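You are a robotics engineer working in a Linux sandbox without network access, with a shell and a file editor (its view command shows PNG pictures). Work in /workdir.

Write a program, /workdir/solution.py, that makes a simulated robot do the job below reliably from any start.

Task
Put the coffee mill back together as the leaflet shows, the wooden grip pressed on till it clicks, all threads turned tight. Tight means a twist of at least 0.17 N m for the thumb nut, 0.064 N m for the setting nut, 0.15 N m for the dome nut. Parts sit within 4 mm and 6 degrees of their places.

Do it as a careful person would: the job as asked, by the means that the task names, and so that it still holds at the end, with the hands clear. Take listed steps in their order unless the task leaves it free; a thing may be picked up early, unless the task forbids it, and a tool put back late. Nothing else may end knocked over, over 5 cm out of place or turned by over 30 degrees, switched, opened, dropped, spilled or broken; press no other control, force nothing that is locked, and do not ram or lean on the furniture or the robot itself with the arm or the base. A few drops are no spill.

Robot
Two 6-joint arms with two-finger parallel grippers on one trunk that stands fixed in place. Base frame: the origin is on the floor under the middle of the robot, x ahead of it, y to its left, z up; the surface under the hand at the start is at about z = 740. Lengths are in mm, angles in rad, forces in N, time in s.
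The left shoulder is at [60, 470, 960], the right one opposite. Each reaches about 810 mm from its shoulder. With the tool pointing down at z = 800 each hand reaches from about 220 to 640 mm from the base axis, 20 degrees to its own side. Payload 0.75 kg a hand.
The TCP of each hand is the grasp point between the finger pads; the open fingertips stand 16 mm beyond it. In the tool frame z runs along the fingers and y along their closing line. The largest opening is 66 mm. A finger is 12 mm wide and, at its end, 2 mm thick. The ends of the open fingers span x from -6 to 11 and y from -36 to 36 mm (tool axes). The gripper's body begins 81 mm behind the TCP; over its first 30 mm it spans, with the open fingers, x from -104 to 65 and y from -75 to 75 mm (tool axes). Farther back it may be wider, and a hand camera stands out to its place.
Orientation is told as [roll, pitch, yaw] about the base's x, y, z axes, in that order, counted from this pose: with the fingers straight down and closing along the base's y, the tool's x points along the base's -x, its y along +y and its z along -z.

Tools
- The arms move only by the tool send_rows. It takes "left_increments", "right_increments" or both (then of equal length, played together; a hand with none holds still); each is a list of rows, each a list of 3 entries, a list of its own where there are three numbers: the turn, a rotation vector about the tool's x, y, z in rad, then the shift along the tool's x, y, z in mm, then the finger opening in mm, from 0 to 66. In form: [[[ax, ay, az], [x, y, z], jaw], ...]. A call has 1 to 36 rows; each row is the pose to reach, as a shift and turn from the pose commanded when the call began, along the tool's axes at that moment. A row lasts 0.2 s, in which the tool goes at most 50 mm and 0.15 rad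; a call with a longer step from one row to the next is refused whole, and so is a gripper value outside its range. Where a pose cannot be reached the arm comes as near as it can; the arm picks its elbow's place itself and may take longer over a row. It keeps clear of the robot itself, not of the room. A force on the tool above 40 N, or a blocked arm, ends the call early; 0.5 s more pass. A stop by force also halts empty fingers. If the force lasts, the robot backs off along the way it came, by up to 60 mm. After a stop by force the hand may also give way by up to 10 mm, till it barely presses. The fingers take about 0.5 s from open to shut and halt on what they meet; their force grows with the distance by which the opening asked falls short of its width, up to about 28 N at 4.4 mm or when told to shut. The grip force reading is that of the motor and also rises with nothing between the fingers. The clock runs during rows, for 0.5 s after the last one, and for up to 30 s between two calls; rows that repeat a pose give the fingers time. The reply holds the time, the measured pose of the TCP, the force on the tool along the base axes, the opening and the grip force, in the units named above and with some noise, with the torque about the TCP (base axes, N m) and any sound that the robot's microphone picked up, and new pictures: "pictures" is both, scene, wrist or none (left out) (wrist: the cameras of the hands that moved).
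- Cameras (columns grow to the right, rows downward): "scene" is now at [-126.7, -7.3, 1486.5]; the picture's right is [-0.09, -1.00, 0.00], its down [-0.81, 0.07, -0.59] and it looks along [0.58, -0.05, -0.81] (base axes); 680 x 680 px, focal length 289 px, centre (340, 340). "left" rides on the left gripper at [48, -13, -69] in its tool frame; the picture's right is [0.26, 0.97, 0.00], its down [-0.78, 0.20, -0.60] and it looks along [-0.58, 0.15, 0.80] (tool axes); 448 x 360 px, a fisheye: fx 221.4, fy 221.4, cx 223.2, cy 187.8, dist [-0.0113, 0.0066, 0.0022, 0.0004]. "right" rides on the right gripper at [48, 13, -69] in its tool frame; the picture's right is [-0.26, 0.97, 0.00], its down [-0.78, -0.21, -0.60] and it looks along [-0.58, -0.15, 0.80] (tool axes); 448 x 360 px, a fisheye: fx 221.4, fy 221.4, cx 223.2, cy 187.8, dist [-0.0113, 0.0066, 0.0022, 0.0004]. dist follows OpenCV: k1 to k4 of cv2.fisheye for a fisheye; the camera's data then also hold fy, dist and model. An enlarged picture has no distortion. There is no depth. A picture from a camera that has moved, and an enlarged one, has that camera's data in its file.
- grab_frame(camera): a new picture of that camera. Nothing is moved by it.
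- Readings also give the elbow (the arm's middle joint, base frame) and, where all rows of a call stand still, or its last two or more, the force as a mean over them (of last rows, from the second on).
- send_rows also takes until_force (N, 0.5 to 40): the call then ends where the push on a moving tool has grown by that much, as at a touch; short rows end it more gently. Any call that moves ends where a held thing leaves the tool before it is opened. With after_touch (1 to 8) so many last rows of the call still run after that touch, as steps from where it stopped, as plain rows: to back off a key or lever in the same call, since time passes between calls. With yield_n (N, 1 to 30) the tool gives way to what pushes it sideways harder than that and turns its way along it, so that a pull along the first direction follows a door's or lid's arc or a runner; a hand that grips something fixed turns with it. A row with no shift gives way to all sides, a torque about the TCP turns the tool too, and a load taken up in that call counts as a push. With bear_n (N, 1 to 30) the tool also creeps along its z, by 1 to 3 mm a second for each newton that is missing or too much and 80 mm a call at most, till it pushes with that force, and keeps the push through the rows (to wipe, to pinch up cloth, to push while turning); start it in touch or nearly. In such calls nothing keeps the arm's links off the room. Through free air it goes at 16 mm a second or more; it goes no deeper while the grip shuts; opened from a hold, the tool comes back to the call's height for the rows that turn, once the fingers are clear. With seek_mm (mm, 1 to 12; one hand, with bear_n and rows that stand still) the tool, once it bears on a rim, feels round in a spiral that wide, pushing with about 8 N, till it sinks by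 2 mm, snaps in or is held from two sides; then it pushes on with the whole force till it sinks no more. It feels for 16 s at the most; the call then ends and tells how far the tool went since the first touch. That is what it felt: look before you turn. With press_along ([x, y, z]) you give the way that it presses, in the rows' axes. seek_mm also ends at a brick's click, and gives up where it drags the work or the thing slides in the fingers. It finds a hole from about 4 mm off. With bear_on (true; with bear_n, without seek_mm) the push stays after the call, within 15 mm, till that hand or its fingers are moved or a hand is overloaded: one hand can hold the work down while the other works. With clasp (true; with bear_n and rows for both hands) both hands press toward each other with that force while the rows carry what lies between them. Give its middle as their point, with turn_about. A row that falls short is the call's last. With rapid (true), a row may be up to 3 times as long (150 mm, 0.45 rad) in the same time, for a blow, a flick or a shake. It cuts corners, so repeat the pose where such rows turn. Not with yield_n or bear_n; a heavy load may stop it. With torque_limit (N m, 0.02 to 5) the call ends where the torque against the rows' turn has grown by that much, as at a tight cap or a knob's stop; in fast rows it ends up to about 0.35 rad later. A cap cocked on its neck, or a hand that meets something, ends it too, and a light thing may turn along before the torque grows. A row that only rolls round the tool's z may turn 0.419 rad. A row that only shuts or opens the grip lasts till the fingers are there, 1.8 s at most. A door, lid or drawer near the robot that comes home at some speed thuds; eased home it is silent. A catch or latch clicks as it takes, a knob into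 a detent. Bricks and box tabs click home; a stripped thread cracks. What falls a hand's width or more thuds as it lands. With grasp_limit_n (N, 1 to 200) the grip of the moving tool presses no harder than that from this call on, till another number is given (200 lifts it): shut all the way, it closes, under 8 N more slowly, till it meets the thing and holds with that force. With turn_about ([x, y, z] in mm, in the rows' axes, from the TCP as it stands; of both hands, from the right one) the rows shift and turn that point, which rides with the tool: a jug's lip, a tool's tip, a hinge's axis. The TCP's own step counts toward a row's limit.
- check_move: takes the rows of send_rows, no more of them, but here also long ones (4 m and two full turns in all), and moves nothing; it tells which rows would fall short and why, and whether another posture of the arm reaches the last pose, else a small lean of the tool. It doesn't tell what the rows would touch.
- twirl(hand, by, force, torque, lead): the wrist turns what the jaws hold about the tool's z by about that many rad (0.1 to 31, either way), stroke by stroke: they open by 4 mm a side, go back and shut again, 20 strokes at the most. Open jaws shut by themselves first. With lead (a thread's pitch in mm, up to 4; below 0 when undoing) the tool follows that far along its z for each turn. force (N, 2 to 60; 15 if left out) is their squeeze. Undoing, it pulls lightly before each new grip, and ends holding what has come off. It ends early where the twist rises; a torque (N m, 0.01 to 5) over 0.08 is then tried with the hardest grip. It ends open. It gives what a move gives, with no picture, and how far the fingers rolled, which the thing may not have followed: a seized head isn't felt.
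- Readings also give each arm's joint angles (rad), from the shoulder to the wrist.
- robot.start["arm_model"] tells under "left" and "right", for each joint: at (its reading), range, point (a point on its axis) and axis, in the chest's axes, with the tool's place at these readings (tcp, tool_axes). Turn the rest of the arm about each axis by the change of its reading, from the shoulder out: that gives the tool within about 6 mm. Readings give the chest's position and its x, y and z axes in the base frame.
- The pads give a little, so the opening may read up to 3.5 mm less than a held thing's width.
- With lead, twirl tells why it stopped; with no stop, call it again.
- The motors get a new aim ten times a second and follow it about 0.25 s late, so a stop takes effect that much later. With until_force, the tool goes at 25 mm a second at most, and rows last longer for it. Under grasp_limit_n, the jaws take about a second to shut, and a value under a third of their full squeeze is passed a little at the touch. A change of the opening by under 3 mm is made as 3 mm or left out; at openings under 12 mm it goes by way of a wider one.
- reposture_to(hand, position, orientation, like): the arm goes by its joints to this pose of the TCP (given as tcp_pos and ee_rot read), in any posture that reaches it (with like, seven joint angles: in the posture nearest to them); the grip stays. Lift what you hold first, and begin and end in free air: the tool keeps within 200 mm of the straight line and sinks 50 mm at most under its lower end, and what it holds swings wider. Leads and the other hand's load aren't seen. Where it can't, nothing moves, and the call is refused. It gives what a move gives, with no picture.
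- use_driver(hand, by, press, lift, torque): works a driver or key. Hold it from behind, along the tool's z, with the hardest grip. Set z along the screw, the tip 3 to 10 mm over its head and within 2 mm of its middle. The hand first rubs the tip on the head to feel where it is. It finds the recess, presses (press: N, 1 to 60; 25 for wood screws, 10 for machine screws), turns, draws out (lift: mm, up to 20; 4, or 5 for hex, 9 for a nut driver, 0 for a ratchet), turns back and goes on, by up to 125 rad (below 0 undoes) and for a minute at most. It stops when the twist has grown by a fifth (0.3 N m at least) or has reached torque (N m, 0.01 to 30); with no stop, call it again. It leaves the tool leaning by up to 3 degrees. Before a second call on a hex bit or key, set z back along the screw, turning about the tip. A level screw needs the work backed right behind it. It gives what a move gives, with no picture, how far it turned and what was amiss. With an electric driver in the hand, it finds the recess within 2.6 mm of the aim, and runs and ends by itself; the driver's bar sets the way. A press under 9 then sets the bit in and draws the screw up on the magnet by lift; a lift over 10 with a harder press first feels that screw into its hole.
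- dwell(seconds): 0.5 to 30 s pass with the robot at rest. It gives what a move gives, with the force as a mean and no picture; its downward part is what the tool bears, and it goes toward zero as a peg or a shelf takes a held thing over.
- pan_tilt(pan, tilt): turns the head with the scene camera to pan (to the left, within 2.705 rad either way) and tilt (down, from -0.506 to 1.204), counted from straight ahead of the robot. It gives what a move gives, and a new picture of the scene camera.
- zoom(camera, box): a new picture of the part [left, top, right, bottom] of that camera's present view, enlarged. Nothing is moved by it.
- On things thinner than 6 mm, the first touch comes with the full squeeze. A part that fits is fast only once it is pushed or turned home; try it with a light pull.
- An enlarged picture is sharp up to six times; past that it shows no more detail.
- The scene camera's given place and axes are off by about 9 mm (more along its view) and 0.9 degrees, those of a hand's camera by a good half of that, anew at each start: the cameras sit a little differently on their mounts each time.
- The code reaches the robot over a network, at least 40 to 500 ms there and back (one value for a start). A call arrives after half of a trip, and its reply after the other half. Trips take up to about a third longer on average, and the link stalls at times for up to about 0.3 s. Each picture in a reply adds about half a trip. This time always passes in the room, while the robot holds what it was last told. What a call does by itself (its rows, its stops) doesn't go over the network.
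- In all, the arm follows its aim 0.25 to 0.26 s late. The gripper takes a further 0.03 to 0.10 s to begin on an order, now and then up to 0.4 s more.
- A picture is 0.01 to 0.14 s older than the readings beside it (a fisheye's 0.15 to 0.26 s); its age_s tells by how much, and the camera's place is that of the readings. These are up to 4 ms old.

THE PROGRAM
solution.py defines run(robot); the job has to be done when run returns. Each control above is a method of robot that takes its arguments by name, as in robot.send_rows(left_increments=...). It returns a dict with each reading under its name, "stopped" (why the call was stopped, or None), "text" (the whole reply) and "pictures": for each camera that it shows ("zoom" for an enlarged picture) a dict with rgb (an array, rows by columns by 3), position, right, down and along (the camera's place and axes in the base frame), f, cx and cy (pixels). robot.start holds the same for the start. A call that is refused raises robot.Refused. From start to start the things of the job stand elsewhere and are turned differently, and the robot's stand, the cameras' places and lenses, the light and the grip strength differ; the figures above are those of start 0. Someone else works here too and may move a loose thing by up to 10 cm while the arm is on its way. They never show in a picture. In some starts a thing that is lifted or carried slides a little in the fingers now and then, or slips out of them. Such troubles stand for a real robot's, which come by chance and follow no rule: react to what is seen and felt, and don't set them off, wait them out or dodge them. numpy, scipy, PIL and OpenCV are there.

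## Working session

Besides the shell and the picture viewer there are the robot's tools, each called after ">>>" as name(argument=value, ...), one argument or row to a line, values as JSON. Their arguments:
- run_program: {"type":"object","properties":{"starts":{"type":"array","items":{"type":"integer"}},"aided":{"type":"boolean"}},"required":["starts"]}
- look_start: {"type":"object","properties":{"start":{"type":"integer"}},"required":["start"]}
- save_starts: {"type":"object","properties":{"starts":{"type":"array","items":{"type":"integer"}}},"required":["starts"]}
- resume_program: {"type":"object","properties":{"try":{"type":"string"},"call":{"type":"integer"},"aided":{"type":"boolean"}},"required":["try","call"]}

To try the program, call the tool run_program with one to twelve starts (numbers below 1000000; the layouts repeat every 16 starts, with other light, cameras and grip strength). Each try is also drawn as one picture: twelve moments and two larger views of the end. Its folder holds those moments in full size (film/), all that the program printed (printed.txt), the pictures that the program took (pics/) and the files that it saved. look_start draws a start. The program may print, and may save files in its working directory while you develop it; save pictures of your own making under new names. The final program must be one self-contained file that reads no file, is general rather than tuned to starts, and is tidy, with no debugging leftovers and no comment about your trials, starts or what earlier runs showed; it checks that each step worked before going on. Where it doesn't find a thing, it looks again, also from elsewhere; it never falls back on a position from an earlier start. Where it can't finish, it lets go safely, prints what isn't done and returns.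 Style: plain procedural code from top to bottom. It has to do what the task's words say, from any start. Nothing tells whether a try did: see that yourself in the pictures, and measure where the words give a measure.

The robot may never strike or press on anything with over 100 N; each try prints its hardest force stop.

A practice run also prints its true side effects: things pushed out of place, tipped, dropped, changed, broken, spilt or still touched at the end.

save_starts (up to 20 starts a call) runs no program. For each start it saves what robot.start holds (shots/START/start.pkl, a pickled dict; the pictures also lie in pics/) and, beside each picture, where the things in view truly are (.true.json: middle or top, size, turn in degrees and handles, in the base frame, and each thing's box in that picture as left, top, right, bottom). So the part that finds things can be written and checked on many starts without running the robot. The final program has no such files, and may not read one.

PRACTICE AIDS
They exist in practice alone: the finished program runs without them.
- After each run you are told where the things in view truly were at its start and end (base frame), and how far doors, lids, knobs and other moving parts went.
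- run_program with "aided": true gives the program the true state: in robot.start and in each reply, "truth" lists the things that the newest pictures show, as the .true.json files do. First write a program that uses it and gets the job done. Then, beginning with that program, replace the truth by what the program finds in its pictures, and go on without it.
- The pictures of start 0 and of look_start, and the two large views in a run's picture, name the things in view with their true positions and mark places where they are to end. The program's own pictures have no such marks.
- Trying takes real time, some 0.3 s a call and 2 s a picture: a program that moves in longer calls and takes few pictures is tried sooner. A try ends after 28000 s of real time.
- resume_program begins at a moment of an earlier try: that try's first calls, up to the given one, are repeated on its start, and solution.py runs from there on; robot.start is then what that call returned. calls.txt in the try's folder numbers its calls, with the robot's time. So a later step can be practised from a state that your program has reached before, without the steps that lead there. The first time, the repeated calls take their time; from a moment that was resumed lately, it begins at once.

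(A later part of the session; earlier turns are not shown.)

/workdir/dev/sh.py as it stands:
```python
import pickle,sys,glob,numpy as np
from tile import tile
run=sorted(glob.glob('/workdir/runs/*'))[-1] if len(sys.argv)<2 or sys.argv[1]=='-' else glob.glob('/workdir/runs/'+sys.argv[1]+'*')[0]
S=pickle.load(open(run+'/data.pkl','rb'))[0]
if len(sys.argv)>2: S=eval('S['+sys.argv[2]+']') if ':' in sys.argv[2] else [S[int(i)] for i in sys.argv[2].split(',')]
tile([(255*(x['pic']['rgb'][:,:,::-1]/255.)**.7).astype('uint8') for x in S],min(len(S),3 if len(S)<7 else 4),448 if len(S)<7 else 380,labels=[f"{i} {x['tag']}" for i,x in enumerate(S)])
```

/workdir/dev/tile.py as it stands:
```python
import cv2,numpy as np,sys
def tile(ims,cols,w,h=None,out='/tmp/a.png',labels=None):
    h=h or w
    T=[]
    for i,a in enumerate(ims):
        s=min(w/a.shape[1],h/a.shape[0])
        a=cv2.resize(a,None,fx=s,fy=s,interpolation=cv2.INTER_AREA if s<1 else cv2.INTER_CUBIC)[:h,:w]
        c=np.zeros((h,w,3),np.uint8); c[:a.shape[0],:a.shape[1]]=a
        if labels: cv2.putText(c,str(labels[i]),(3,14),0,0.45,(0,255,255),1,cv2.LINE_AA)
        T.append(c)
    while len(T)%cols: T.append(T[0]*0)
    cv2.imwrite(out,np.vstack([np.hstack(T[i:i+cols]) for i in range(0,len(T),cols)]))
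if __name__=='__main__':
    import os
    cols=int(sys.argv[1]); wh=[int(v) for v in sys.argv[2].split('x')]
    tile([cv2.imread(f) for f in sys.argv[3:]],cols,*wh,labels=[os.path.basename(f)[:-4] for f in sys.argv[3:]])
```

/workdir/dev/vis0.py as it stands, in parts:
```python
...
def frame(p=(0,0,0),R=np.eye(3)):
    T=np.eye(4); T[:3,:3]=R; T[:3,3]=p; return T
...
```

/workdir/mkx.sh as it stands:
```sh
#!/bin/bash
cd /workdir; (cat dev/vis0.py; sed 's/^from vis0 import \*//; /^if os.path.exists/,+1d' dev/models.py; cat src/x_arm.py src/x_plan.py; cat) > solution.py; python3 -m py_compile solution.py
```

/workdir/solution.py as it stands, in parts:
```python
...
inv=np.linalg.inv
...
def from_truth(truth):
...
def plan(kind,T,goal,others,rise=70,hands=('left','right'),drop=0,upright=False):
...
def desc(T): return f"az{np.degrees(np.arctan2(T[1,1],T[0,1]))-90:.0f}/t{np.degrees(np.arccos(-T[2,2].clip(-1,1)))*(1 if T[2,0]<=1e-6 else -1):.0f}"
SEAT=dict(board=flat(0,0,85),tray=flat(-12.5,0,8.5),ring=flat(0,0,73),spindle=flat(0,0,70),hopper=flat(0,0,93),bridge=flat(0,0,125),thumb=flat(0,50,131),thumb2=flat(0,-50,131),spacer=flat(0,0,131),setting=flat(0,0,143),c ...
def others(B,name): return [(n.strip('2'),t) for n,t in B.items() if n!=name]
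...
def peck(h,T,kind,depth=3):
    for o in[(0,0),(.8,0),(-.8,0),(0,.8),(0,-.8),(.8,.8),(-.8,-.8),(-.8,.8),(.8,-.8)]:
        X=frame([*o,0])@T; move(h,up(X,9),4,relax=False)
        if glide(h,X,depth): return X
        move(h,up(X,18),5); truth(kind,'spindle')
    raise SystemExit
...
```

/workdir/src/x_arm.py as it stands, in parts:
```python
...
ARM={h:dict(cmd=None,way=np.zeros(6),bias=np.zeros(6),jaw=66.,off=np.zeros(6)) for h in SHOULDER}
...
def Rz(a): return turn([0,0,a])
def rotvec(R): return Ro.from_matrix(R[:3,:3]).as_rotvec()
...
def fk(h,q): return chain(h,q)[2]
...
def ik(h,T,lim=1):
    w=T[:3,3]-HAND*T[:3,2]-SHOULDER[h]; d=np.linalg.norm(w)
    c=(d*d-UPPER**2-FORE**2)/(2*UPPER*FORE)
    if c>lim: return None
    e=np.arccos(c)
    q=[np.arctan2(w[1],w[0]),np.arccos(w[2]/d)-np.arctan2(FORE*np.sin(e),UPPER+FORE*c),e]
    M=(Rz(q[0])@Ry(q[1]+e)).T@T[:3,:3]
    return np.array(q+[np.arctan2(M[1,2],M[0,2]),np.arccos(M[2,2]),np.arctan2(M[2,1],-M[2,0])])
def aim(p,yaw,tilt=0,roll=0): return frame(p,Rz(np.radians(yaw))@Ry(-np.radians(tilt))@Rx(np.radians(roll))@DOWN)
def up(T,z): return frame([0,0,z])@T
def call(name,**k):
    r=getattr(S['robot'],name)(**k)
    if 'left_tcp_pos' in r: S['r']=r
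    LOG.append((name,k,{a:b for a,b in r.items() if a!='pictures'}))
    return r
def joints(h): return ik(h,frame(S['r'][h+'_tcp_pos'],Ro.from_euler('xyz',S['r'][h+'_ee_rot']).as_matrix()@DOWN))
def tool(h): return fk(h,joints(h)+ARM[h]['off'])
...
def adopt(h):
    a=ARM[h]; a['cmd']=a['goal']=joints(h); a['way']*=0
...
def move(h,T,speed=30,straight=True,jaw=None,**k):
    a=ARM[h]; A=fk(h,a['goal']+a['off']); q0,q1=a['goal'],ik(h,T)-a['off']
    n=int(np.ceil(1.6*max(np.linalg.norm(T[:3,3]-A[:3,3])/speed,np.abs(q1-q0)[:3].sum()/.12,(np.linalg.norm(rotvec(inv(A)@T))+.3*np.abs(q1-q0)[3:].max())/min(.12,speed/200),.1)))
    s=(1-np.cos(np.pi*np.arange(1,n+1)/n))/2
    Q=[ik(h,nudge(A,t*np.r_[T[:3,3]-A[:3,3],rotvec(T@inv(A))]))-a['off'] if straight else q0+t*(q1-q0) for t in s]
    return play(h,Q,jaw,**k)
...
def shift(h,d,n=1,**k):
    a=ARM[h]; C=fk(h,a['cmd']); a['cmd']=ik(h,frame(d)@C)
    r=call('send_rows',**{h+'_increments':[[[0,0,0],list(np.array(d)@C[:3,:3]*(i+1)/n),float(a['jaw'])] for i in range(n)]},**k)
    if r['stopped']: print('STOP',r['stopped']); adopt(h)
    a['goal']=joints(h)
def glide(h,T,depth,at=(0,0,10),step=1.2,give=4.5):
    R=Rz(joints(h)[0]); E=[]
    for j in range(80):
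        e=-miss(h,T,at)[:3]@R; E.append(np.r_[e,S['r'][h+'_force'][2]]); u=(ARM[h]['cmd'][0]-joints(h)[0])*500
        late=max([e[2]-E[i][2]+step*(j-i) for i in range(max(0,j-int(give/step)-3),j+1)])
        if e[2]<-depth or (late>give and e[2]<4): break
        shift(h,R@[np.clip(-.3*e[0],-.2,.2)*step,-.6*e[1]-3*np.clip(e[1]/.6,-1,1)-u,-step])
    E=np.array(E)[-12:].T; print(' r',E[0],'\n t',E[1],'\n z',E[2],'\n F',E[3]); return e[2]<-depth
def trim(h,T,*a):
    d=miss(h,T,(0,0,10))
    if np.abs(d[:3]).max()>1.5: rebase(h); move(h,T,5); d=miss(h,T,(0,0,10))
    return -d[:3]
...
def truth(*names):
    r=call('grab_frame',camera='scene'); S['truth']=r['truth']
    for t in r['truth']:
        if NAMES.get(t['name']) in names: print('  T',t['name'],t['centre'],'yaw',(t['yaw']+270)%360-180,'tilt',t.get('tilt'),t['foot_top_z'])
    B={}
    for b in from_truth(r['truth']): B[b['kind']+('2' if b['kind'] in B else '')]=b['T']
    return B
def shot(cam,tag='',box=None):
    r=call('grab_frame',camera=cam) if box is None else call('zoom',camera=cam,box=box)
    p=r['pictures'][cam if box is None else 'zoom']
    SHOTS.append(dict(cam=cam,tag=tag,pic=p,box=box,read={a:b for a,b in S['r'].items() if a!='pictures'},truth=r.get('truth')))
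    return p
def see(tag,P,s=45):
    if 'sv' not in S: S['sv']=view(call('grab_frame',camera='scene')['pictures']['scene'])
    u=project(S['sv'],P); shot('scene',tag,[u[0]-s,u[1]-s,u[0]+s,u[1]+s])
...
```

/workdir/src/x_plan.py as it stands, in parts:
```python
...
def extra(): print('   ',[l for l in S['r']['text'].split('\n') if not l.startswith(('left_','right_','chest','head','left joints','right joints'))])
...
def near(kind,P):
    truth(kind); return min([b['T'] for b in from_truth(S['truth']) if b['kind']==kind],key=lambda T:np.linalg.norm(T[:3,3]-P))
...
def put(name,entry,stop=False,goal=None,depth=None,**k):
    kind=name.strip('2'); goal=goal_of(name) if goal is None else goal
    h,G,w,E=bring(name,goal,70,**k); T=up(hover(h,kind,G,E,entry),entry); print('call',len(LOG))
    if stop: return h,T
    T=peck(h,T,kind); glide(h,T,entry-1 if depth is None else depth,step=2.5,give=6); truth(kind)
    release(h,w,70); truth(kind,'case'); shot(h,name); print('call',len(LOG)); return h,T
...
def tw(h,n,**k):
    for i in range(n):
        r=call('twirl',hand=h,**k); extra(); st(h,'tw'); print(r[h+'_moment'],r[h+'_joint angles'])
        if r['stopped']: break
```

```bash
cd /workdir && cat > /tmp/t.py <<'E'
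import sys; sys.path.insert(0,'/workdir')
from solution import *
L=pickle.load(open('runs/027_start9/data.pkl','rb'))[1]
tr=[l[2]['truth'] for l in L if l[0]=='grab_frame'][-1]; B={}
for b in from_truth(tr): B[b['kind']+('2' if b['kind'] in B else '')]=b['T']
for n in('thumb','thumb2'):
  for g in('thumb','thumb2'):
    for u in(True,False):
        p=plan('thumb',B[n],B['case']@SEAT[g],others(B,n),upright=u); print(n,g,u,p and (p[0],p[1],desc(B[n]@p[2]),desc(p[4]@p[2])))
E
python3 /tmp/t.py
```

```text
thumb thumb True None
thumb thumb False None
thumb thumb2 True None
thumb thumb2 False None
thumb2 thumb True (np.float64(37.656247277149376), 'left', 'az-48/t0', 'az1/t0')
thumb2 thumb False (np.float64(37.656247277149376), 'left', 'az-48/t0', 'az1/t0')
thumb2 thumb2 True (np.float64(37.11595164805608), 'left', 'az-48/t0', 'az1/t0')
thumb2 thumb2 False (np.float64(37.11595164805608), 'left', 'az-48/t0', 'az1/t0')
```

```bash
cd /workdir && ./mkx.sh <<'E'
def main():
    h,T=put('thumb2',13,stop=True,upright=True,hands=['left']); move(h,up(T,9),4,relax=False); glide(h,T,6); truth('thumb'); print('call',len(LOG)); shot(h,'on',[130,70,320,260])
    tw(h,1,by=6.3,force=15,torque=.2,lead=2); truth('thumb','case'); shot(h,'tw',[130,70,320,260]); see('x',[265,0,850],50)
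E
```

```text
(no output)
```

>>> resume_program(
  try="027_start9",
  call=306,
  aided=true,
)

```text
start 9: the program ran to its end; ended at 543 s after 38 calls; force stops 0; side effects: mill nut1 is still touched; picture: runs/028_start9/film.png
truly, at the start (base frame, mm): mill case middle [648.0, -47.0, 812.0], turned -96.0 degrees; grounds tray middle [482.0, 36.0, 757.0], turned -108.0 degrees; top board middle [643.0, 123.0, 754.0], turned -80.0 degrees; burr ring middle [573.0, -170.0, 752.0], turned -111.0 degrees; burr spindle middle [566.0, -247.0, 797.0], turned -126.0 degrees; red hopper middle [679.0, -197.0, 756.0], turned -91.0 degrees; iron bridge middle [411.0, -118.0, 753.0], turned -78.0 degrees; white spacer middle [441.0, 122.0, 746.0], turned -88.0 degrees; mill crank middle [358.0, -128.0, 761.0], turned -78.0 degrees; brass collar middle [517.0, -272.0, 744.0], turned -97.0 degrees; thumb nut middle [371.0, 39.0, 746.0], turned -59.0 degrees; thumb nut middle [438.0, 173.0, 746.0], turned -93.0 degrees; setting nut middle [540.0, 234.0, 745.0], turned -55.0 degrees; dome nut middle [446.0, -229.0, 749.0], turned -98.0 degrees; wooden grip middle [543.0, -333.0, 759.0], turned -68.0 degrees; red wound bobbin middle [390.0, -810.0, 746.0], turned -90.0 degrees
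truly, at the end (base frame, mm): mill case middle [267.0, 4.0, 812.0], turned 2.0 degrees; grounds tray middle [353.0, 118.0, 757.0], turned -141.0 degrees; top board middle [266.0, 5.0, 829.0], turned -179.0 degrees; burr ring middle [266.0, 5.0, 837.0], turned 33.0 degrees; burr spindle middle [269.0, 5.0, 867.0], turned -90.0 degrees; red hopper middle [263.0, 6.0, 849.0], turned 16.0 degrees; iron bridge middle [268.0, 4.0, 868.0], turned -179.0 degrees; white spacer middle [441.0, 122.0, 746.0], turned -88.0 degrees; mill crank middle [358.0, -128.0, 761.0], turned -78.0 degrees; brass collar middle [517.0, -272.0, 744.0], turned -97.0 degrees; thumb nut middle [365.0, 39.0, 746.0], turned -34.0 degrees; thumb nut middle [317.0, 5.0, 883.0], turned 20.0 degrees; setting nut middle [540.0, 234.0, 745.0], turned -55.0 degrees; dome nut middle [446.0, -229.0, 749.0], turned -98.0 degrees; wooden grip middle [543.0, -333.0, 759.0], turned -68.0 degrees; bridge rest middle [385.0, -123.0, 745.0], turned -78.0 degrees
== thumb2 left 37 az-48/t0 az1/t0
at [-0.5  0.2  0.5] w 23.9
  T thumb nut [318.0, 5.0, 920.0] yaw 46.0 tilt 0 [913.0, 926.0]
held off [-0.3 -0.4  0. ]
call 17
 r [ 0.5  0.6  0.6 -0.1 -0.4 -0.1 -0.3  0.1  0.2  0.3  0.3  0.5] 
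 t [ 0.3  0.3  0.1  0.2  0.1  0.1 -0.1 -0.   0.  -0.   0.1  0.1] 
 z [ 7.2  6.3  4.7  3.5  1.8  1.1  0.  -0.4 -1.5 -2.6 -4.5 -6.6] 
 F [1.9 1.3 1.7 1.4 1.3 1.  0.  0.3 1.  1.3 2.3 0.8]
  T thumb nut [365.0, 39.0, 746.0] yaw 56.0 tilt 0 [740.0, 753.0]
  T thumb nut [317.0, 3.0, 885.0] yaw 46.0 tilt 0 [878.0, 891.0]
call 32
    ['t: 542.6', 'stops so far: 1', 'fingers rolled: 5.166', 'strokes: 6', 'stopped: the arm has no room for the strokes']
tw [317.    5.6 891.7] err [-0.1  2.5 -4.2] F [1.3, -0.2, -0.4] w 23.6
[0.02, 0.08, 0.09] [1.072, 0.703, 0.0, 1.066, -0.016, 1.382, -3.06]
  T mill case [267.0, 4.0, 812.0] yaw 92.0 tilt 0 [740.0, 884.0]
  T thumb nut [365.0, 39.0, 746.0] yaw 56.0 tilt 0 [740.0, 753.0]
  T thumb nut [317.0, 5.0, 883.0] yaw 110.0 tilt 0 [876.0, 889.0]
```

```bash
cd /workdir && python3 dev/sh.py 028 1:5; tail -8 runs/028_start9/calls.txt; python3 - <<'E'
import pickle
L=pickle.load(open('/workdir/runs/028_start9/data.pkl','rb'))[1]
for l in L:
    if l[0]=='twirl': print(l[2]['text'],{k:v for k,v in l[2].items() if not k.startswith(('left','right','text','truth'))})
print([l[2]['left_joint angles'] for l in L if l[0]=='send_rows'][-1])
E
```

```text
337 502.3 s send_rows
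338 502.4 s grab_frame
339 502.6 s zoom
340 542.6 s twirl
341 542.8 s grab_frame
342 542.9 s zoom
343 543.1 s grab_frame
344 543.3 s zoom
t: 542.6
left_tcp_pos: [317.1, 4.9, 891.3]
left_ee_rot: [-0.016, -0.011, 2.15]
left_force: [1.3, -0.2, -0.4]
left_moment: [0.02, 0.08, 0.09]
left_width: 23.6
left_grip_force: 12.7
left_joint angles: [1.072, 0.703, 0.0, 1.066, -0.016, 1.382, -3.06]
left_elbow: [174.9, 260.0, 1150.0]
right_tcp_pos: [304.5, -334.3, 1001.2]
right_ee_rot: [-0.047, -0.021, 0.059]
right_force: [0.0, 0.2, 0.1]
right_moment: [0.0, 0.0, 0.0]
right_width: 65.7
right_grip_force: 0.2
right_joint angles: [0.543, -0.237, 0.0, 2.026, -0.052, 1.356, 0.496]
right_elbow: [49.0, -477.1, 1266.1]
chest position: [-0.0, -0.1, 959.9]
chest axes: [[1.0, 0.0, 0.0], [0.0, 1.0, 0.0], [0.0, 0.0, 1.0]]
head pan, tilt: [-0.059, 0.871]
stops so far: 1
fingers rolled: 5.166
strokes: 6
stopped: the arm has no room for the strokes {'stopped': 'the arm has no room for the strokes', 't': 542.6, 'chest position': [-0.0, -0.1, 959.9], 'chest axes': [[1.0, 0.0, 0.0], [0.0, 1.0, 0.0], [0.0, 0.0, 1.0]], 'head pan, tilt': [-0.059, 0.871], 'stops so far': 1, 'fingers rolled': 5.166, 'strokes': 6}
[1.068, 0.693, 0.0, 1.07, -0.002, 1.37, 1.131]
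```

View /tmp/a.png

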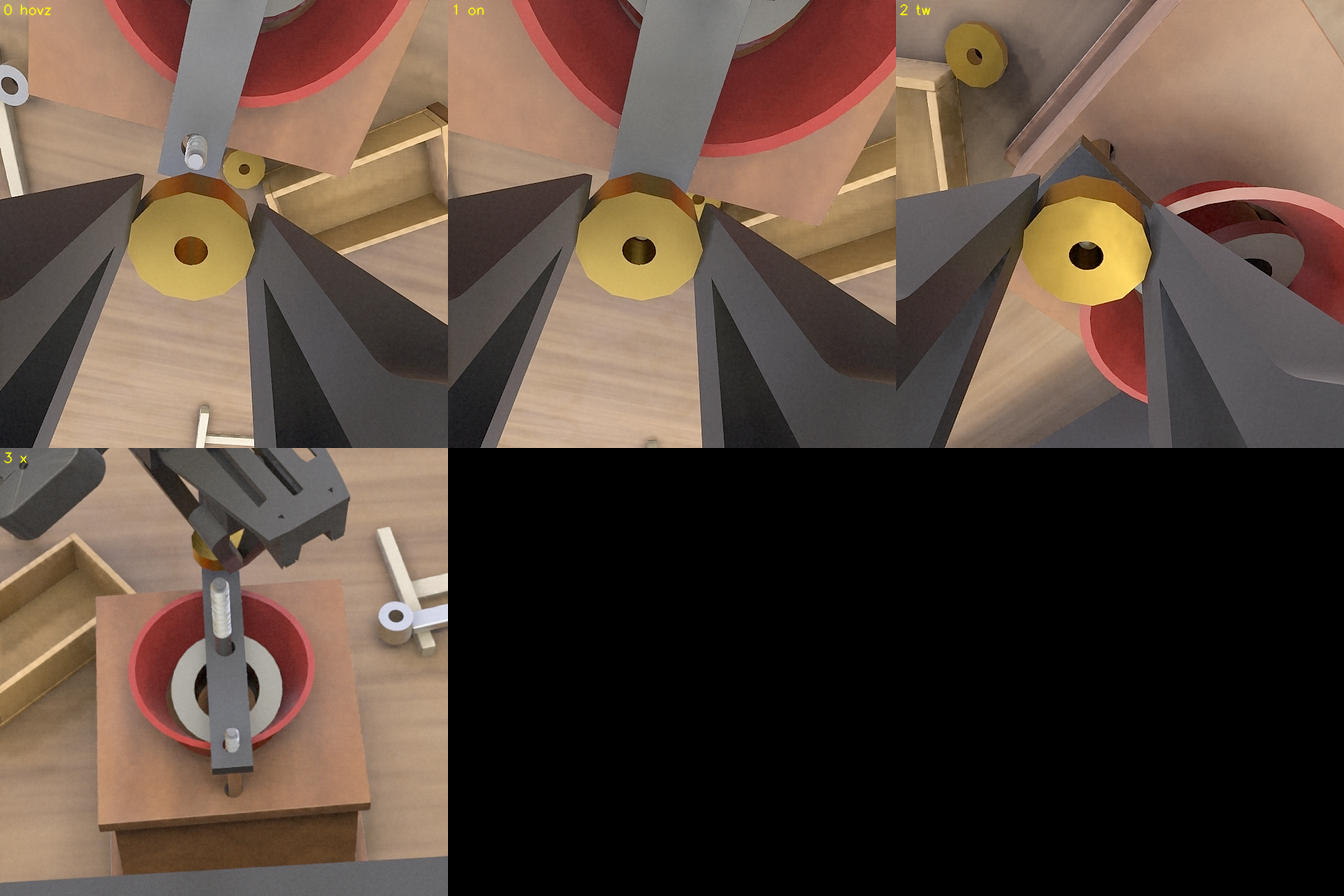

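```bash
cd /workdir && cat >> src/x_plan.py <<'E'
def roll(h,by,dz=0,rate=.4,**k):
    a=ARM[h]; n=int(abs(by)/rate)+1; rows=[[[0,0,by*i/n],[0,0,dz*i/n],float(a['jaw'])] for i in range(1,n+1)]; q6=a['cmd'][5]+by
    a['cmd']=ik(h,fk(h,a['cmd'])@frame([0,0,dz],Rz(by))); r=call('send_rows',**{h+'_increments':rows},**k)
    if r['stopped']: print('STOP',r['stopped']); adopt(h)
    a['goal']=joints(h); print('roll q6',joints(h)[5].round(2),tool(h)[:3,3],'F',r[h+'_force'],'Mz',r[h+'_moment'][2],'w',r[h+'_width'],r[h+'_grip_force'],'t',r['t']); return r
def jaw(h,w,**k): ARM[h]['jaw']=w; shift(h,[0,0,0],**k)
E
./mkx.sh <<'E'
def main():
    h='left'; glide(h,tool(h),8); truth('thumb'); T=tool(h); move(h,T); jaw(h,30); truth('thumb')
    for i in range(4):
        roll(h,-2.6-joints(h)[5]); jaw(h,0); r=roll(h,5.2,torque_limit=.2); jaw(h,30); truth('case'); near('thumb',T[:3,3])
        if r['stopped']: break
    shot(h,'tw',[130,70,320,260])
E
```

```text
(no output)
```

>>> resume_program(
  try="028_start9",
  call=337,
  aided=true,
)

```text
start 9: the program ran to its end; ended at 546 s after 36 calls; force stops 0; side effects: none; picture: runs/029_start9/film.png
truly, at the start (base frame, mm): mill case middle [648.0, -47.0, 812.0], turned -96.0 degrees; grounds tray middle [482.0, 36.0, 757.0], turned -108.0 degrees; top board middle [643.0, 123.0, 754.0], turned -80.0 degrees; burr ring middle [573.0, -170.0, 752.0], turned -111.0 degrees; burr spindle middle [566.0, -247.0, 797.0], turned -126.0 degrees; red hopper middle [679.0, -197.0, 756.0], turned -91.0 degrees; iron bridge middle [411.0, -118.0, 753.0], turned -78.0 degrees; white spacer middle [441.0, 122.0, 746.0], turned -88.0 degrees; mill crank middle [358.0, -128.0, 761.0], turned -78.0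 degrees; brass collar middle [517.0, -272.0, 744.0], turned -97.0 degrees; thumb nut middle [371.0, 39.0, 746.0], turned -59.0 degrees; thumb nut middle [438.0, 173.0, 746.0], turned -93.0 degrees; setting nut middle [540.0, 234.0, 745.0], turned -55.0 degrees; dome nut middle [446.0, -229.0, 749.0], turned -98.0 degrees; wooden grip middle [543.0, -333.0, 759.0], turned -68.0 degrees; red wound bobbin middle [390.0, -810.0, 746.0], turned -90.0 degrees
truly, at the end (base frame, mm): mill case middle [269.0, 3.0, 812.0], turned 0.0 degrees; grounds tray middle [353.0, 118.0, 757.0], turned -141.0 degrees; top board middle [268.0, 4.0, 829.0], turned -180.0 degrees; burr ring middle [267.0, 4.0, 837.0], turned 31.0 degrees; burr spindle middle [271.0, 4.0, 867.0], turned -91.0 degrees; red hopper middle [264.0, 5.0, 849.0], turned 15.0 degrees; iron bridge middle [270.0, 3.0, 868.0], turned 180.0 degrees; white spacer middle [441.0, 122.0, 746.0], turned -88.0 degrees; mill crank middle [358.0, -128.0, 761.0], turned -78.0 degrees; brass collar middle [517.0, -272.0, 744.0], turned -97.0 degrees; thumb nut middle [365.0, 39.0, 746.0], turned -34.0 degrees; thumb nut middle [319.0, 3.0, 880.0], turned -148.0 degrees; setting nut middle [540.0, 234.0, 745.0], turned -55.0 degrees; dome nut middle [446.0, -229.0, 749.0], turned -98.0 degrees; wooden grip middle [543.0, -333.0, 759.0], turned -68.0 degrees; bridge rest middle [385.0, -123.0, 745.0], turned -78.0 degrees
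 r [0.  0.4 0.5 0.4 0.5 0.6] 
 t [ 0.   0.  -0.   0.1  0.1  0.2] 
 z [ 0.   0.1  0.1 -0.9 -0.9 -1. ] 
 F [-1.8 -0.9 -0.2  0.8  3.5  4. ]
  T thumb nut [365.0, 39.0, 746.0] yaw 56.0 tilt 0 [740.0, 753.0]
  T thumb nut [317.0, 3.0, 883.0] yaw 46.0 tilt 0 [877.0, 890.0]
  T thumb nut [365.0, 39.0, 746.0] yaw 56.0 tilt 0 [740.0, 753.0]
  T thumb nut [317.0, 3.0, 883.0] yaw 46.0 tilt 0 [877.0, 890.0]
roll q6 -2.58 [317.2   3.3 894.4] F [-2.0, 2.0, -1.5] Mz -0.07 w 29.6 0.1 t 512.0
roll q6 2.59 [317.9   3.4 894.1] F [1.1, -0.7, 0.5] Mz 0.1 w 23.6 32.9 t 516.7
  T mill case [268.0, 3.0, 812.0] yaw 90.0 tilt 0 [740.0, 884.0]
  T thumb nut [365.0, 39.0, 746.0] yaw 56.0 tilt 0 [740.0, 753.0]
  T thumb nut [318.0, 3.0, 883.0] yaw 110.0 tilt 0 [876.0, 889.0]
roll q6 -2.58 [317.6   3.3 893.1] F [0.9, -1.1, -1.2] Mz -0.05 w 29.6 0.1 t 521.2
roll q6 2.59 [317.6   4.  892.4] F [0.7, -2.2, -0.1] Mz 0.12 w 22.0 32.9 t 525.7
  T mill case [268.0, 3.0, 812.0] yaw 91.0 tilt 0 [740.0, 884.0]
  T thumb nut [365.0, 39.0, 746.0] yaw 56.0 tilt 0 [740.0, 753.0]
  T thumb nut [318.0, 4.0, 882.0] yaw 172.0 tilt 0 [875.0, 888.0]
roll q6 -2.58 [317.3   4.3 893.3] F [-0.7, 1.1, -2.1] Mz -0.07 w 30.0 0.1 t 530.9
roll q6 2.59 [317.6   4.3 892.8] F [-2.0, 3.9, 0.3] Mz 0.07 w 23.9 33.5 t 535.3
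  T mill case [268.0, 3.0, 812.0] yaw 91.0 tilt 0 [740.0, 884.0]
  T thumb nut [365.0, 39.0, 746.0] yaw 56.0 tilt 0 [740.0, 753.0]
  T thumb nut [318.0, 4.0, 881.0] yaw -125.0 tilt 0 [875.0, 888.0]
roll q6 -2.58 [318.2   2.6 894.7] F [-0.3, 1.7, -0.8] Mz -0.07 w 29.6 0.1 t 539.9
roll q6 2.59 [319.8   2.7 893.8] F [2.1, -3.1, 0.0] Mz 0.1 w 22.0 33.2 t 544.3
  T mill case [269.0, 3.0, 812.0] yaw 90.0 tilt 0 [740.0, 884.0]
  T thumb nut [365.0, 39.0, 746.0] yaw 56.0 tilt 0 [740.0, 753.0]
  T thumb nut [319.0, 3.0, 880.0] yaw -58.0 tilt 0 [874.0, 887.0]
```

```bash
cd /workdir
./mkx.sh <<'E'
def main():
    h='left'; ARM[h]['jaw']=30; T=tool(h)
    for i in range(7):
        roll(h,-2.6-joints(h)[5]); jaw(h,0); print('call',len(LOG)); r=roll(h,5.2,1.2,rate=.25,torque_limit=.15); truth('case','thumb')
        if r['stopped']: extra(); break
        jaw(h,30)
    print('call',len(LOG))
    for i in range(8): roll(h,.02)
    truth('case','thumb'); extra()
E
```

```text
(no output)
```

>>> resume_program(
  try="029_start9",
  call=372,
  aided=true,
)

```text
start 9: the program ran to its end; ended at 617 s after 35 calls; force stops 0; side effects: mill nut1 is still touched; picture: runs/030_start9/film.png
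truly, at the start (base frame, mm): mill case middle [648.0, -47.0, 812.0], turned -96.0 degrees; grounds tray middle [482.0, 36.0, 757.0], turned -108.0 degrees; top board middle [643.0, 123.0, 754.0], turned -80.0 degrees; burr ring middle [573.0, -170.0, 752.0], turned -111.0 degrees; burr spindle middle [566.0, -247.0, 797.0], turned -126.0 degrees; red hopper middle [679.0, -197.0, 756.0], turned -91.0 degrees; iron bridge middle [411.0, -118.0, 753.0], turned -78.0 degrees; white spacer middle [441.0, 122.0, 746.0], turned -88.0 degrees; mill crank middle [358.0, -128.0, 761.0], turned -78.0 degrees; brass collar middle [517.0, -272.0, 744.0], turned -97.0 degrees; thumb nut middle [371.0, 39.0, 746.0], turned -59.0 degrees; thumb nut middle [438.0, 173.0, 746.0], turned -93.0 degrees; setting nut middle [540.0, 234.0, 745.0], turned -55.0 degrees; dome nut middle [446.0, -229.0, 749.0], turned -98.0 degrees; wooden grip middle [543.0, -333.0, 759.0], turned -68.0 degrees; red wound bobbin middle [390.0, -810.0, 746.0], turned -90.0 degrees
truly, at the end (base frame, mm): mill case middle [275.0, 1.0, 812.0], turned -4.0 degrees; grounds tray middle [353.0, 118.0, 757.0], turned -141.0 degrees; top board middle [275.0, 2.0, 829.0], turned 176.0 degrees; burr ring middle [274.0, 2.0, 837.0], turned 27.0 degrees; burr spindle middle [277.0, 2.0, 867.0], turned -96.0 degrees; red hopper middle [271.0, 4.0, 850.0], turned 11.0 degrees; iron bridge middle [276.0, 2.0, 869.0], turned 176.0 degrees; white spacer middle [441.0, 122.0, 746.0], turned -88.0 degrees; mill crank middle [358.0, -128.0, 761.0], turned -78.0 degrees; brass collar middle [517.0, -272.0, 744.0], turned -97.0 degrees; thumb nut middle [365.0, 39.0, 746.0], turned -34.0 degrees; thumb nut middle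 [325.0, -2.0, 877.0], turned 35.0 degrees; setting nut middle [540.0, 234.0, 745.0], turned -55.0 degrees; dome nut middle [446.0, -229.0, 749.0], turned -98.0 degrees; wooden grip middle [543.0, -333.0, 759.0], turned -68.0 degrees; bridge rest middle [385.0, -123.0, 745.0], turned -78.0 degrees
.6] F [4.0, -5.2, 2.3] Mz 0.06 w 23.9 32.9 t 572.4
  T mill case [273.0, 3.0, 812.0] yaw 89.0 tilt 0 [740.0, 884.0]
  T thumb nut [365.0, 39.0, 746.0] yaw 56.0 tilt 0 [740.0, 753.0]
  T thumb nut [323.0, 2.0, 879.0] yaw 147.0 tilt 0 [872.0, 885.0]
roll q6 -2.58 [321.8   1.9 892.9] F [3.2, -4.5, 0.0] Mz -0.06 w 29.6 0.0 t 577.9
call 14
roll q6 2.59 [322.7   2.5 891.8] F [0.5, -2.4, -0.7] Mz 0.07 w 22.0 33.4 t 584.5
  T mill case [272.0, 3.0, 812.0] yaw 89.0 tilt 0 [740.0, 884.0]
  T thumb nut [365.0, 39.0, 746.0] yaw 56.0 tilt 0 [740.0, 753.0]
  T thumb nut [322.0, 2.0, 878.0] yaw -145.0 tilt 0 [872.0, 885.0]
roll q6 -2.59 [322.8   1.7 892.1] F [1.9, -3.9, 0.4] Mz -0.03 w 30.0 0.0 t 589.7
call 19
roll q6 2.59 [323.9   2.9 891.6] F [1.3, -1.9, 0.0] Mz 0.11 w 22.8 33.7 t 598.7
  T mill case [272.0, 4.0, 812.0] yaw 89.0 tilt 0 [740.0, 884.0]
  T thumb nut [365.0, 39.0, 746.0] yaw 56.0 tilt 0 [740.0, 753.0]
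  T thumb nut [322.0, 3.0, 877.0] yaw -89.0 tilt 0 [871.0, 884.0]
roll q6 -2.58 [322.    0.5 892. ] F [1.0, -1.8, 0.9] Mz -0.03 w 29.6 0.0 t 603.1
call 24
STOP stopped in row 12 (left hand): the torque grew by the amount asked; the commanded pose is now the measured one
roll q6 0.05 [322.5   3.6 891.1] F [1.1, -3.8, 2.1] Mz -0.15 w 22.0 32.6 t 609.9
  T mill case [275.0, 1.0, 812.0] yaw 86.0 tilt 0 [740.0, 884.0]
  T thumb nut [365.0, 39.0, 746.0] yaw 56.0 tilt 0 [740.0, 753.0]
  T thumb nut [325.0, -3.0, 877.0] yaw 133.0 tilt 0 [870.0, 883.0]
    ['t: 609.9', 'stops so far: 1', 'stopped in row 12 (left hand): the torque grew by the amount asked; the commanded pose is now the measured one']
call 26
roll q6 0.05 [322.5   3.6 891.1] F [1.9, -4.1, 4.7] Mz 0.09 w 22.0 33.0 t 610.9
roll q6 0.07 [322.6   3.6 891.1] F [1.8, -3.3, 5.3] Mz 0.11 w 22.0 32.8 t 611.7
roll q6 0.09 [322.7   3.7 891.1] F [2.0, -4.2, 5.0] Mz 0.18 w 22.0 32.9 t 612.5
roll q6 0.11 [322.8   3.7 891.1] F [2.8, -2.8, 4.9] Mz 0.13 w 22.0 33.2 t 613.3
roll q6 0.13 [322.9   3.8 891.1] F [-1.2, 0.7, 0.3] Mz 0.17 w 22.0 32.9 t 614.1
roll q6 0.15 [323.    3.9 891.1] F [-0.9, 0.7, -1.6] Mz 0.15 w 22.0 33.0 t 615.0
roll q6 0.17 [323.2   3.8 891.1] F [2.6, -5.3, 3.6] Mz 0.16 w 22.0 33.1 t 615.8
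roll q6 0.19 [323.2   4.4 891.1] F [0.3, -1.3, -0.7] Mz 0.15 w 22.0 32.8 t 616.6
  T mill case [275.0, 1.0, 812.0] yaw 86.0 tilt 0 [740.0, 884.0]
  T thumb nut [365.0, 39.0, 746.0] yaw 56.0 tilt 0 [740.0, 753.0]
  T thumb nut [325.0, -2.0, 877.0] yaw 125.0 tilt 0 [870.0, 883.0]
    ['t: 616.6', 'stops so far: 1']
```

```bash
cd /workdir && ./mkx.sh <<'E'
def main():
    h='left'; jaw(h,34); N=near('thumb',[325,0,877]); T=aim([N[0,3],N[1,3],886],90); move(h,T,20); print(trim(h,T)); jaw(h,0); shot(h,'tw',[130,70,320,260]); truth('bridge')
    for i in range(16):
        r=roll(h,.12); B=truth(); y=lambda T:np.degrees(np.arctan2(T[1,0],T[0,0])).round(); print('   case',y(B['case']),'nut',y(B['thumb2']),B['thumb2'][:3,3],r.get('sound'))
    truth('bridge','hopper'); extra(); shot(h,'tw',[130,70,320,260])
E
```

```text
(no output)
```

>>> resume_program(
  try="030_start9",
  call=406,
  aided=true,
)

```text
start 9: the program ran to its end; ended at 651 s after 43 calls; force stops 0; side effects: mill nut1 is still touched; picture: runs/031_start9/film.png
truly, at the start (base frame, mm): mill case middle [648.0, -47.0, 812.0], turned -96.0 degrees; grounds tray middle [482.0, 36.0, 757.0], turned -108.0 degrees; top board middle [643.0, 123.0, 754.0], turned -80.0 degrees; burr ring middle [573.0, -170.0, 752.0], turned -111.0 degrees; burr spindle middle [566.0, -247.0, 797.0], turned -126.0 degrees; red hopper middle [679.0, -197.0, 756.0], turned -91.0 degrees; iron bridge middle [411.0, -118.0, 753.0], turned -78.0 degrees; white spacer middle [441.0, 122.0, 746.0], turned -88.0 degrees; mill crank middle [358.0, -128.0, 761.0], turned -78.0 degrees; brass collar middle [517.0, -272.0, 744.0], turned -97.0 degrees; thumb nut middle [371.0, 39.0, 746.0],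 turned -59.0 degrees; thumb nut middle [438.0, 173.0, 746.0], turned -93.0 degrees; setting nut middle [540.0, 234.0, 745.0], turned -55.0 degrees; dome nut middle [446.0, -229.0, 749.0], turned -98.0 degrees; wooden grip middle [543.0, -333.0, 759.0], turned -68.0 degrees; red wound bobbin middle [390.0, -810.0, 746.0], turned -90.0 degrees
truly, at the end (base frame, mm): mill case middle [275.0, 1.0, 812.0], turned -4.0 degrees; grounds tray middle [353.0, 118.0, 757.0], turned -141.0 degrees; top board middle [275.0, 2.0, 829.0], turned 176.0 degrees; burr ring middle [274.0, 2.0, 837.0], turned 27.0 degrees; burr spindle middle [277.0, 2.0, 867.0], turned -96.0 degrees; red hopper middle [271.0, 4.0, 850.0], turned 11.0 degrees; iron bridge middle [276.0, 2.0, 870.0], turned 176.0 degrees; white spacer middle [441.0, 122.0, 746.0], turned -88.0 degrees; mill crank middle [358.0, -128.0, 761.0], turned -78.0 degrees; brass collar middle [517.0, -272.0, 744.0], turned -97.0 degrees; thumb nut middle [365.0, 39.0, 746.0], turned -34.0 degrees; thumb nut middle [325.0, -2.0, 877.0], turned -74.0 degrees; setting nut middle [540.0, 234.0, 745.0], turned -55.0 degrees; dome nut middle [446.0, -229.0, 749.0], turned -98.0 degrees; wooden grip middle [543.0, -333.0, 759.0], turned -68.0 degrees; bridge rest middle [385.0, -123.0, 745.0], turned -78.0 degrees
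  T thumb nut [365.0, 39.0, 746.0] yaw 56.0 tilt 0 [740.0, 753.0]
  T thumb nut [325.0, -2.0, 877.0] yaw 125.0 tilt 0 [870.0, 883.0]
[0.  0.7 0.2]
  T iron bridge [276.0, 2.0, 869.0] yaw -94.0 tilt 2 [863.0, 875.0]
roll q6 -2.57 [325.   -1.5 886.2] F [-2.2, 2.6, 0.0] Mz 0.17 w 23.6 33.2 t 635.2
   case 86.0 nut 119.0 [325.  -2. 870.] None
roll q6 -2.45 [325.2  -1.6 886.2] F [2.3, -4.2, 2.3] Mz 0.18 w 23.6 33.5 t 636.2
   case 86.0 nut 112.0 [325.  -2. 870.] None
roll q6 -2.33 [325.2  -1.5 886.2] F [-2.2, 2.9, 0.2] Mz 0.17 w 23.6 33.0 t 637.2
   case 86.0 nut 105.0 [325.  -3. 870.] None
roll q6 -2.21 [325.3  -1.6 886.2] F [-0.7, -0.3, -0.4] Mz 0.19 w 23.6 33.2 t 638.2
   case 86.0 nut 98.0 [325.  -3. 870.] None
roll q6 -2.09 [325.3  -1.6 886.2] F [-0.2, 0.8, -0.1] Mz 0.21 w 23.6 33.3 t 639.2
   case 86.0 nut 91.0 [325.  -2. 870.] None
roll q6 -1.97 [325.4  -1.7 886.2] F [0.8, -0.8, -0.5] Mz 0.22 w 23.6 32.9 t 640.2
   case 86.0 nut 84.0 [325.  -2. 870.] None
roll q6 -1.84 [325.5  -1.7 886.1] F [1.8, -4.9, 0.6] Mz 0.2 w 23.6 32.7 t 641.2
   case 86.0 nut 77.0 [325.  -2. 870.] None
roll q6 -1.73 [325.5  -1.8 886.1] F [0.8, -0.3, 0.4] Mz 0.24 w 23.6 32.8 t 642.2
   case 86.0 nut 71.0 [325.  -2. 870.] None
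roll q6 -1.61 [325.5  -1.8 886.1] F [0.6, 0.3, 0.1] Mz 0.22 w 23.6 32.5 t 643.2
   case 86.0 nut 64.0 [325.  -3. 870.] None
roll q6 -1.49 [325.6  -2.  886.3] F [1.6, -4.5, -0.2] Mz 0.26 w 23.6 33.3 t 644.2
   case 86.0 nut 57.0 [325.  -3. 870.] None
roll q6 -1.37 [325.6  -2.1 886.3] F [0.7, -0.8, -0.2] Mz 0.29 w 23.6 32.8 t 645.1
   case 86.0 nut 50.0 [325.  -3. 870.] None
roll q6 -1.25 [325.7  -2.2 886.2] F [1.6, -5.3, 0.2] Mz 0.22 w 23.6 33.1 t 646.1
   case 86.0 nut 43.0 [325.  -3. 870.] None
roll q6 -1.13 [325.5  -2.2 886.2] F [0.4, -1.4, -0.5] Mz 0.25 w 23.6 33.0 t 647.1
   case 86.0 nut 36.0 [325.  -2. 870.] None
roll q6 -1.01 [325.5  -2.3 886.2] F [1.1, -2.8, 0.5] Mz 0.26 w 23.6 33.5 t 648.1
   case 86.0 nut 29.0 [325.  -2. 870.] None
roll q6 -0.88 [325.5  -2.4 886.2] F [-0.2, -1.7, 0.4] Mz 0.39 w 23.6 33.2 t 649.1
   case 86.0 nut 23.0 [325.  -2. 870.] None
roll q6 -0.77 [325.5  -2.5 886.2] F [0.4, -1.2, 0.9] Mz 0.31 w 23.6 32.7 t 650.1
   case 86.0 nut 16.0 [325.  -2. 870.] None
  T red hopper [271.0, 4.0, 850.0] yaw 101.0 tilt 3 [832.0, 868.0]
  T iron bridge [276.0, 2.0, 870.0] yaw -94.0 tilt 4 [863.0, 876.0]
    ['t: 650.1', 'stops so far: 1']
```

```bash
cd /workdir && head -16 runs/031_start9/printed.txt
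```

```text
  T thumb nut [365.0, 39.0, 746.0] yaw 56.0 tilt 0 [740.0, 753.0]
  T thumb nut [325.0, -2.0, 877.0] yaw 125.0 tilt 0 [870.0, 883.0]
[0.  0.7 0.2]
  T iron bridge [276.0, 2.0, 869.0] yaw -94.0 tilt 2 [863.0, 875.0]
roll q6 -2.57 [325.   -1.5 886.2] F [-2.2, 2.6, 0.0] Mz 0.17 w 23.6 33.2 t 635.2
   case 86.0 nut 119.0 [325.  -2. 870.] None
roll q6 -2.45 [325.2  -1.6 886.2] F [2.3, -4.2, 2.3] Mz 0.18 w 23.6 33.5 t 636.2
   case 86.0 nut 112.0 [325.  -2. 870.] None
roll q6 -2.33 [325.2  -1.5 886.2] F [-2.2, 2.9, 0.2] Mz 0.17 w 23.6 33.0 t 637.2
   case 86.0 nut 105.0 [325.  -3. 870.] None
roll q6 -2.21 [325.3  -1.6 886.2] F [-0.7, -0.3, -0.4] Mz 0.19 w 23.6 33.2 t 638.2
   case 86.0 nut 98.0 [325.  -3. 870.] None
roll q6 -2.09 [325.3  -1.6 886.2] F [-0.2, 0.8, -0.1] Mz 0.21 w 23.6 33.3 t 639.2
   case 86.0 nut 91.0 [325.  -2. 870.] None
roll q6 -1.97 [325.4  -1.7 886.2] F [0.8, -0.8, -0.5] Mz 0.22 w 23.6 32.9 t 640.2
   case 86.0 nut 84.0 [325.  -2. 870.] None
```

```bash
cd /workdir
python3 - <<'E'
import sys; sys.path.insert(0,'/workdir')
from solution import *
L=pickle.load(open('runs/031_start9/data.pkl','rb'))[1]
R=[l[2] for l in L if l[0]=='send_rows'][-17:]
print((np.arange(17)*.12+np.array([r['left_joint angles'][6] for r in R])-R[0]['left_joint angles'][6])*1000)
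E
./mkx.sh <<'E'
def main():
    h='left'; jaw(h,34); move(h,up(tool(h),70),10); put('spacer',52,depth=10,upright=True)
    h,T=put('setting',40,stop=True,upright=True); T=peck(h,T,'setting'); glide(h,T,40,step=2); truth('setting','spindle'); print('call',len(LOG)); shot(h,'on',[130,70,320,260])
    T=tool(h); move(h,T); jaw(h,40); truth('setting')
    for i in range(3):
        roll(h,-2.5-joints(h)[5]); jaw(h,0); r=roll(h,5.03,1.2,torque_limit=.2); jaw(h,40); truth('case','setting','spindle')
        if r['stopped']: break
    shot(h,'tw',[130,70,320,260])
E
```

```text
[ 0. 19. 22. 18. 18. 17. 15. 13. 18. 17. 19. 18. 18. 16. 14. 15. 16.]
```

>>> resume_program(
  try="030_start9",
  call=394,
  aided=true,
)

```text
start 9: the program crashed; ended at 607 s after 7 calls; force stops 0; side effects: none; picture: runs/032_start9/film.png
truly, at the start (base frame, mm): mill case middle [648.0, -47.0, 812.0], turned -96.0 degrees; grounds tray middle [482.0, 36.0, 757.0], turned -108.0 degrees; top board middle [643.0, 123.0, 754.0], turned -80.0 degrees; burr ring middle [573.0, -170.0, 752.0], turned -111.0 degrees; burr spindle middle [566.0, -247.0, 797.0], turned -126.0 degrees; red hopper middle [679.0, -197.0, 756.0], turned -91.0 degrees; iron bridge middle [411.0, -118.0, 753.0], turned -78.0 degrees; white spacer middle [441.0, 122.0, 746.0], turned -88.0 degrees; mill crank middle [358.0, -128.0, 761.0], turned -78.0 degrees; brass collar middle [517.0, -272.0, 744.0], turned -97.0 degrees; thumb nut middle [371.0, 39.0, 746.0], turned -59.0 degrees; thumb nut middle [438.0, 173.0, 746.0], turned -93.0 degrees; setting nut middle [540.0, 234.0, 745.0], turned -55.0 degrees; dome nut middle [446.0, -229.0, 749.0], turned -98.0 degrees; wooden grip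 middle [543.0, -333.0, 759.0], turned -68.0 degrees; red wound bobbin middle [390.0, -810.0, 746.0], turned -90.0 degrees
truly, at the end (base frame, mm): mill case middle [272.0, 4.0, 812.0], turned -1.0 degrees; grounds tray middle [353.0, 118.0, 757.0], turned -141.0 degrees; top board middle [272.0, 5.0, 829.0], turned 179.0 degrees; burr ring middle [271.0, 5.0, 837.0], turned 30.0 degrees; burr spindle middle [274.0, 5.0, 867.0], turned -93.0 degrees; red hopper middle [268.0, 7.0, 849.0], turned 14.0 degrees; iron bridge middle [273.0, 4.0, 868.0], turned 179.0 degrees; white spacer middle [441.0, 122.0, 746.0], turned -88.0 degrees; mill crank middle [358.0, -128.0, 761.0], turned -78.0 degrees; brass collar middle [517.0, -272.0, 744.0], turned -97.0 degrees; thumb nut middle [365.0, 39.0, 746.0], turned -34.0 degrees; thumb nut middle [322.0, 3.0, 877.0], turned -179.0 degrees; setting nut middle [540.0, 234.0, 745.0], turned -55.0 degrees; dome nut middle [446.0, -229.0, 749.0], turned -98.0 degrees; wooden grip middle [543.0, -333.0, 759.0], turned -68.0 degrees; bridge rest middle [385.0, -123.0, 745.0], turned -78.0 degrees
== spacer left 49 az32/t0 az-61/t0
Traceback (most recent call last):
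  File "solution.py", line 287, in run
    try: main()
         ~~~~^^
  File "solution.py", line 418, in main
    h='left'; jaw(h,34); move(h,up(tool(h),70),10); put('spacer',52,depth=10,upright=True)
                                                    ~~~^^^^^^^^^^^^^^^^^^^^^^^^^^^^^^^^^^^
  File "solution.py", line 402, in put
    h,G,w,E=bring(name,goal,70,**k); T=up(hover(h,kind,G,E,entry),entry); print('call',len(LOG))
            ~~~~~^^^^^^^^^^^^^^^^^^
  File "solution.py", line 380, in bring
    pick(h,B[name]@G,w)
    ~~~~^^^^^^^^^^^^^^^
  File "solution.py", line 367, in pick
    over(h,up(T,40),jaw=min(66,w+14)); move(h,up(T,5),8); rebase(h); move(h,T,6); print('at',trim(h,T),'w',jaws(h,0)); shot(h,'got')
    ~~~~^^^^^^^^^^^^^^^^^^^^^^^^^^^^^
  File "solution.py", line 365, in over
    move(h,X,straight=False,**k); move(h,T,straight=False,**k)
    ~~~~^^^^^^^^^^^^^^^^^^^^^^^^
  File "solution.py", line 239, in move
    return play(h,Q,jaw,**k)
  File "solution.py", line 230, in play
    r=call('send_rows',**{h+'_increments':rows},**k)
  File "solution.py", line 207, in call
    r=getattr(S['robot'],name)(**k)
Refused: row 19 steps farther than a row can; nothing moved
```

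```bash
cd /workdir && python3 - <<'E'
s=open('/workdir/src/x_arm.py').read()
s=s.replace("(np.linalg.norm(rotvec(inv(A)@T))+.3*np.abs(q1-q0)[3:].max())/min(.12,speed/200)","(np.abs(q1-q0)[3:].max()+abs(q1-q0)[0])/min(.13,speed/200)")
open('/workdir/src/x_arm.py','w').write(s)
E
sed -n '/^def main/,$p' solution.py > /tmp/m.py; ./mkx.sh < /tmp/m.py
```

```text
(no output)
```

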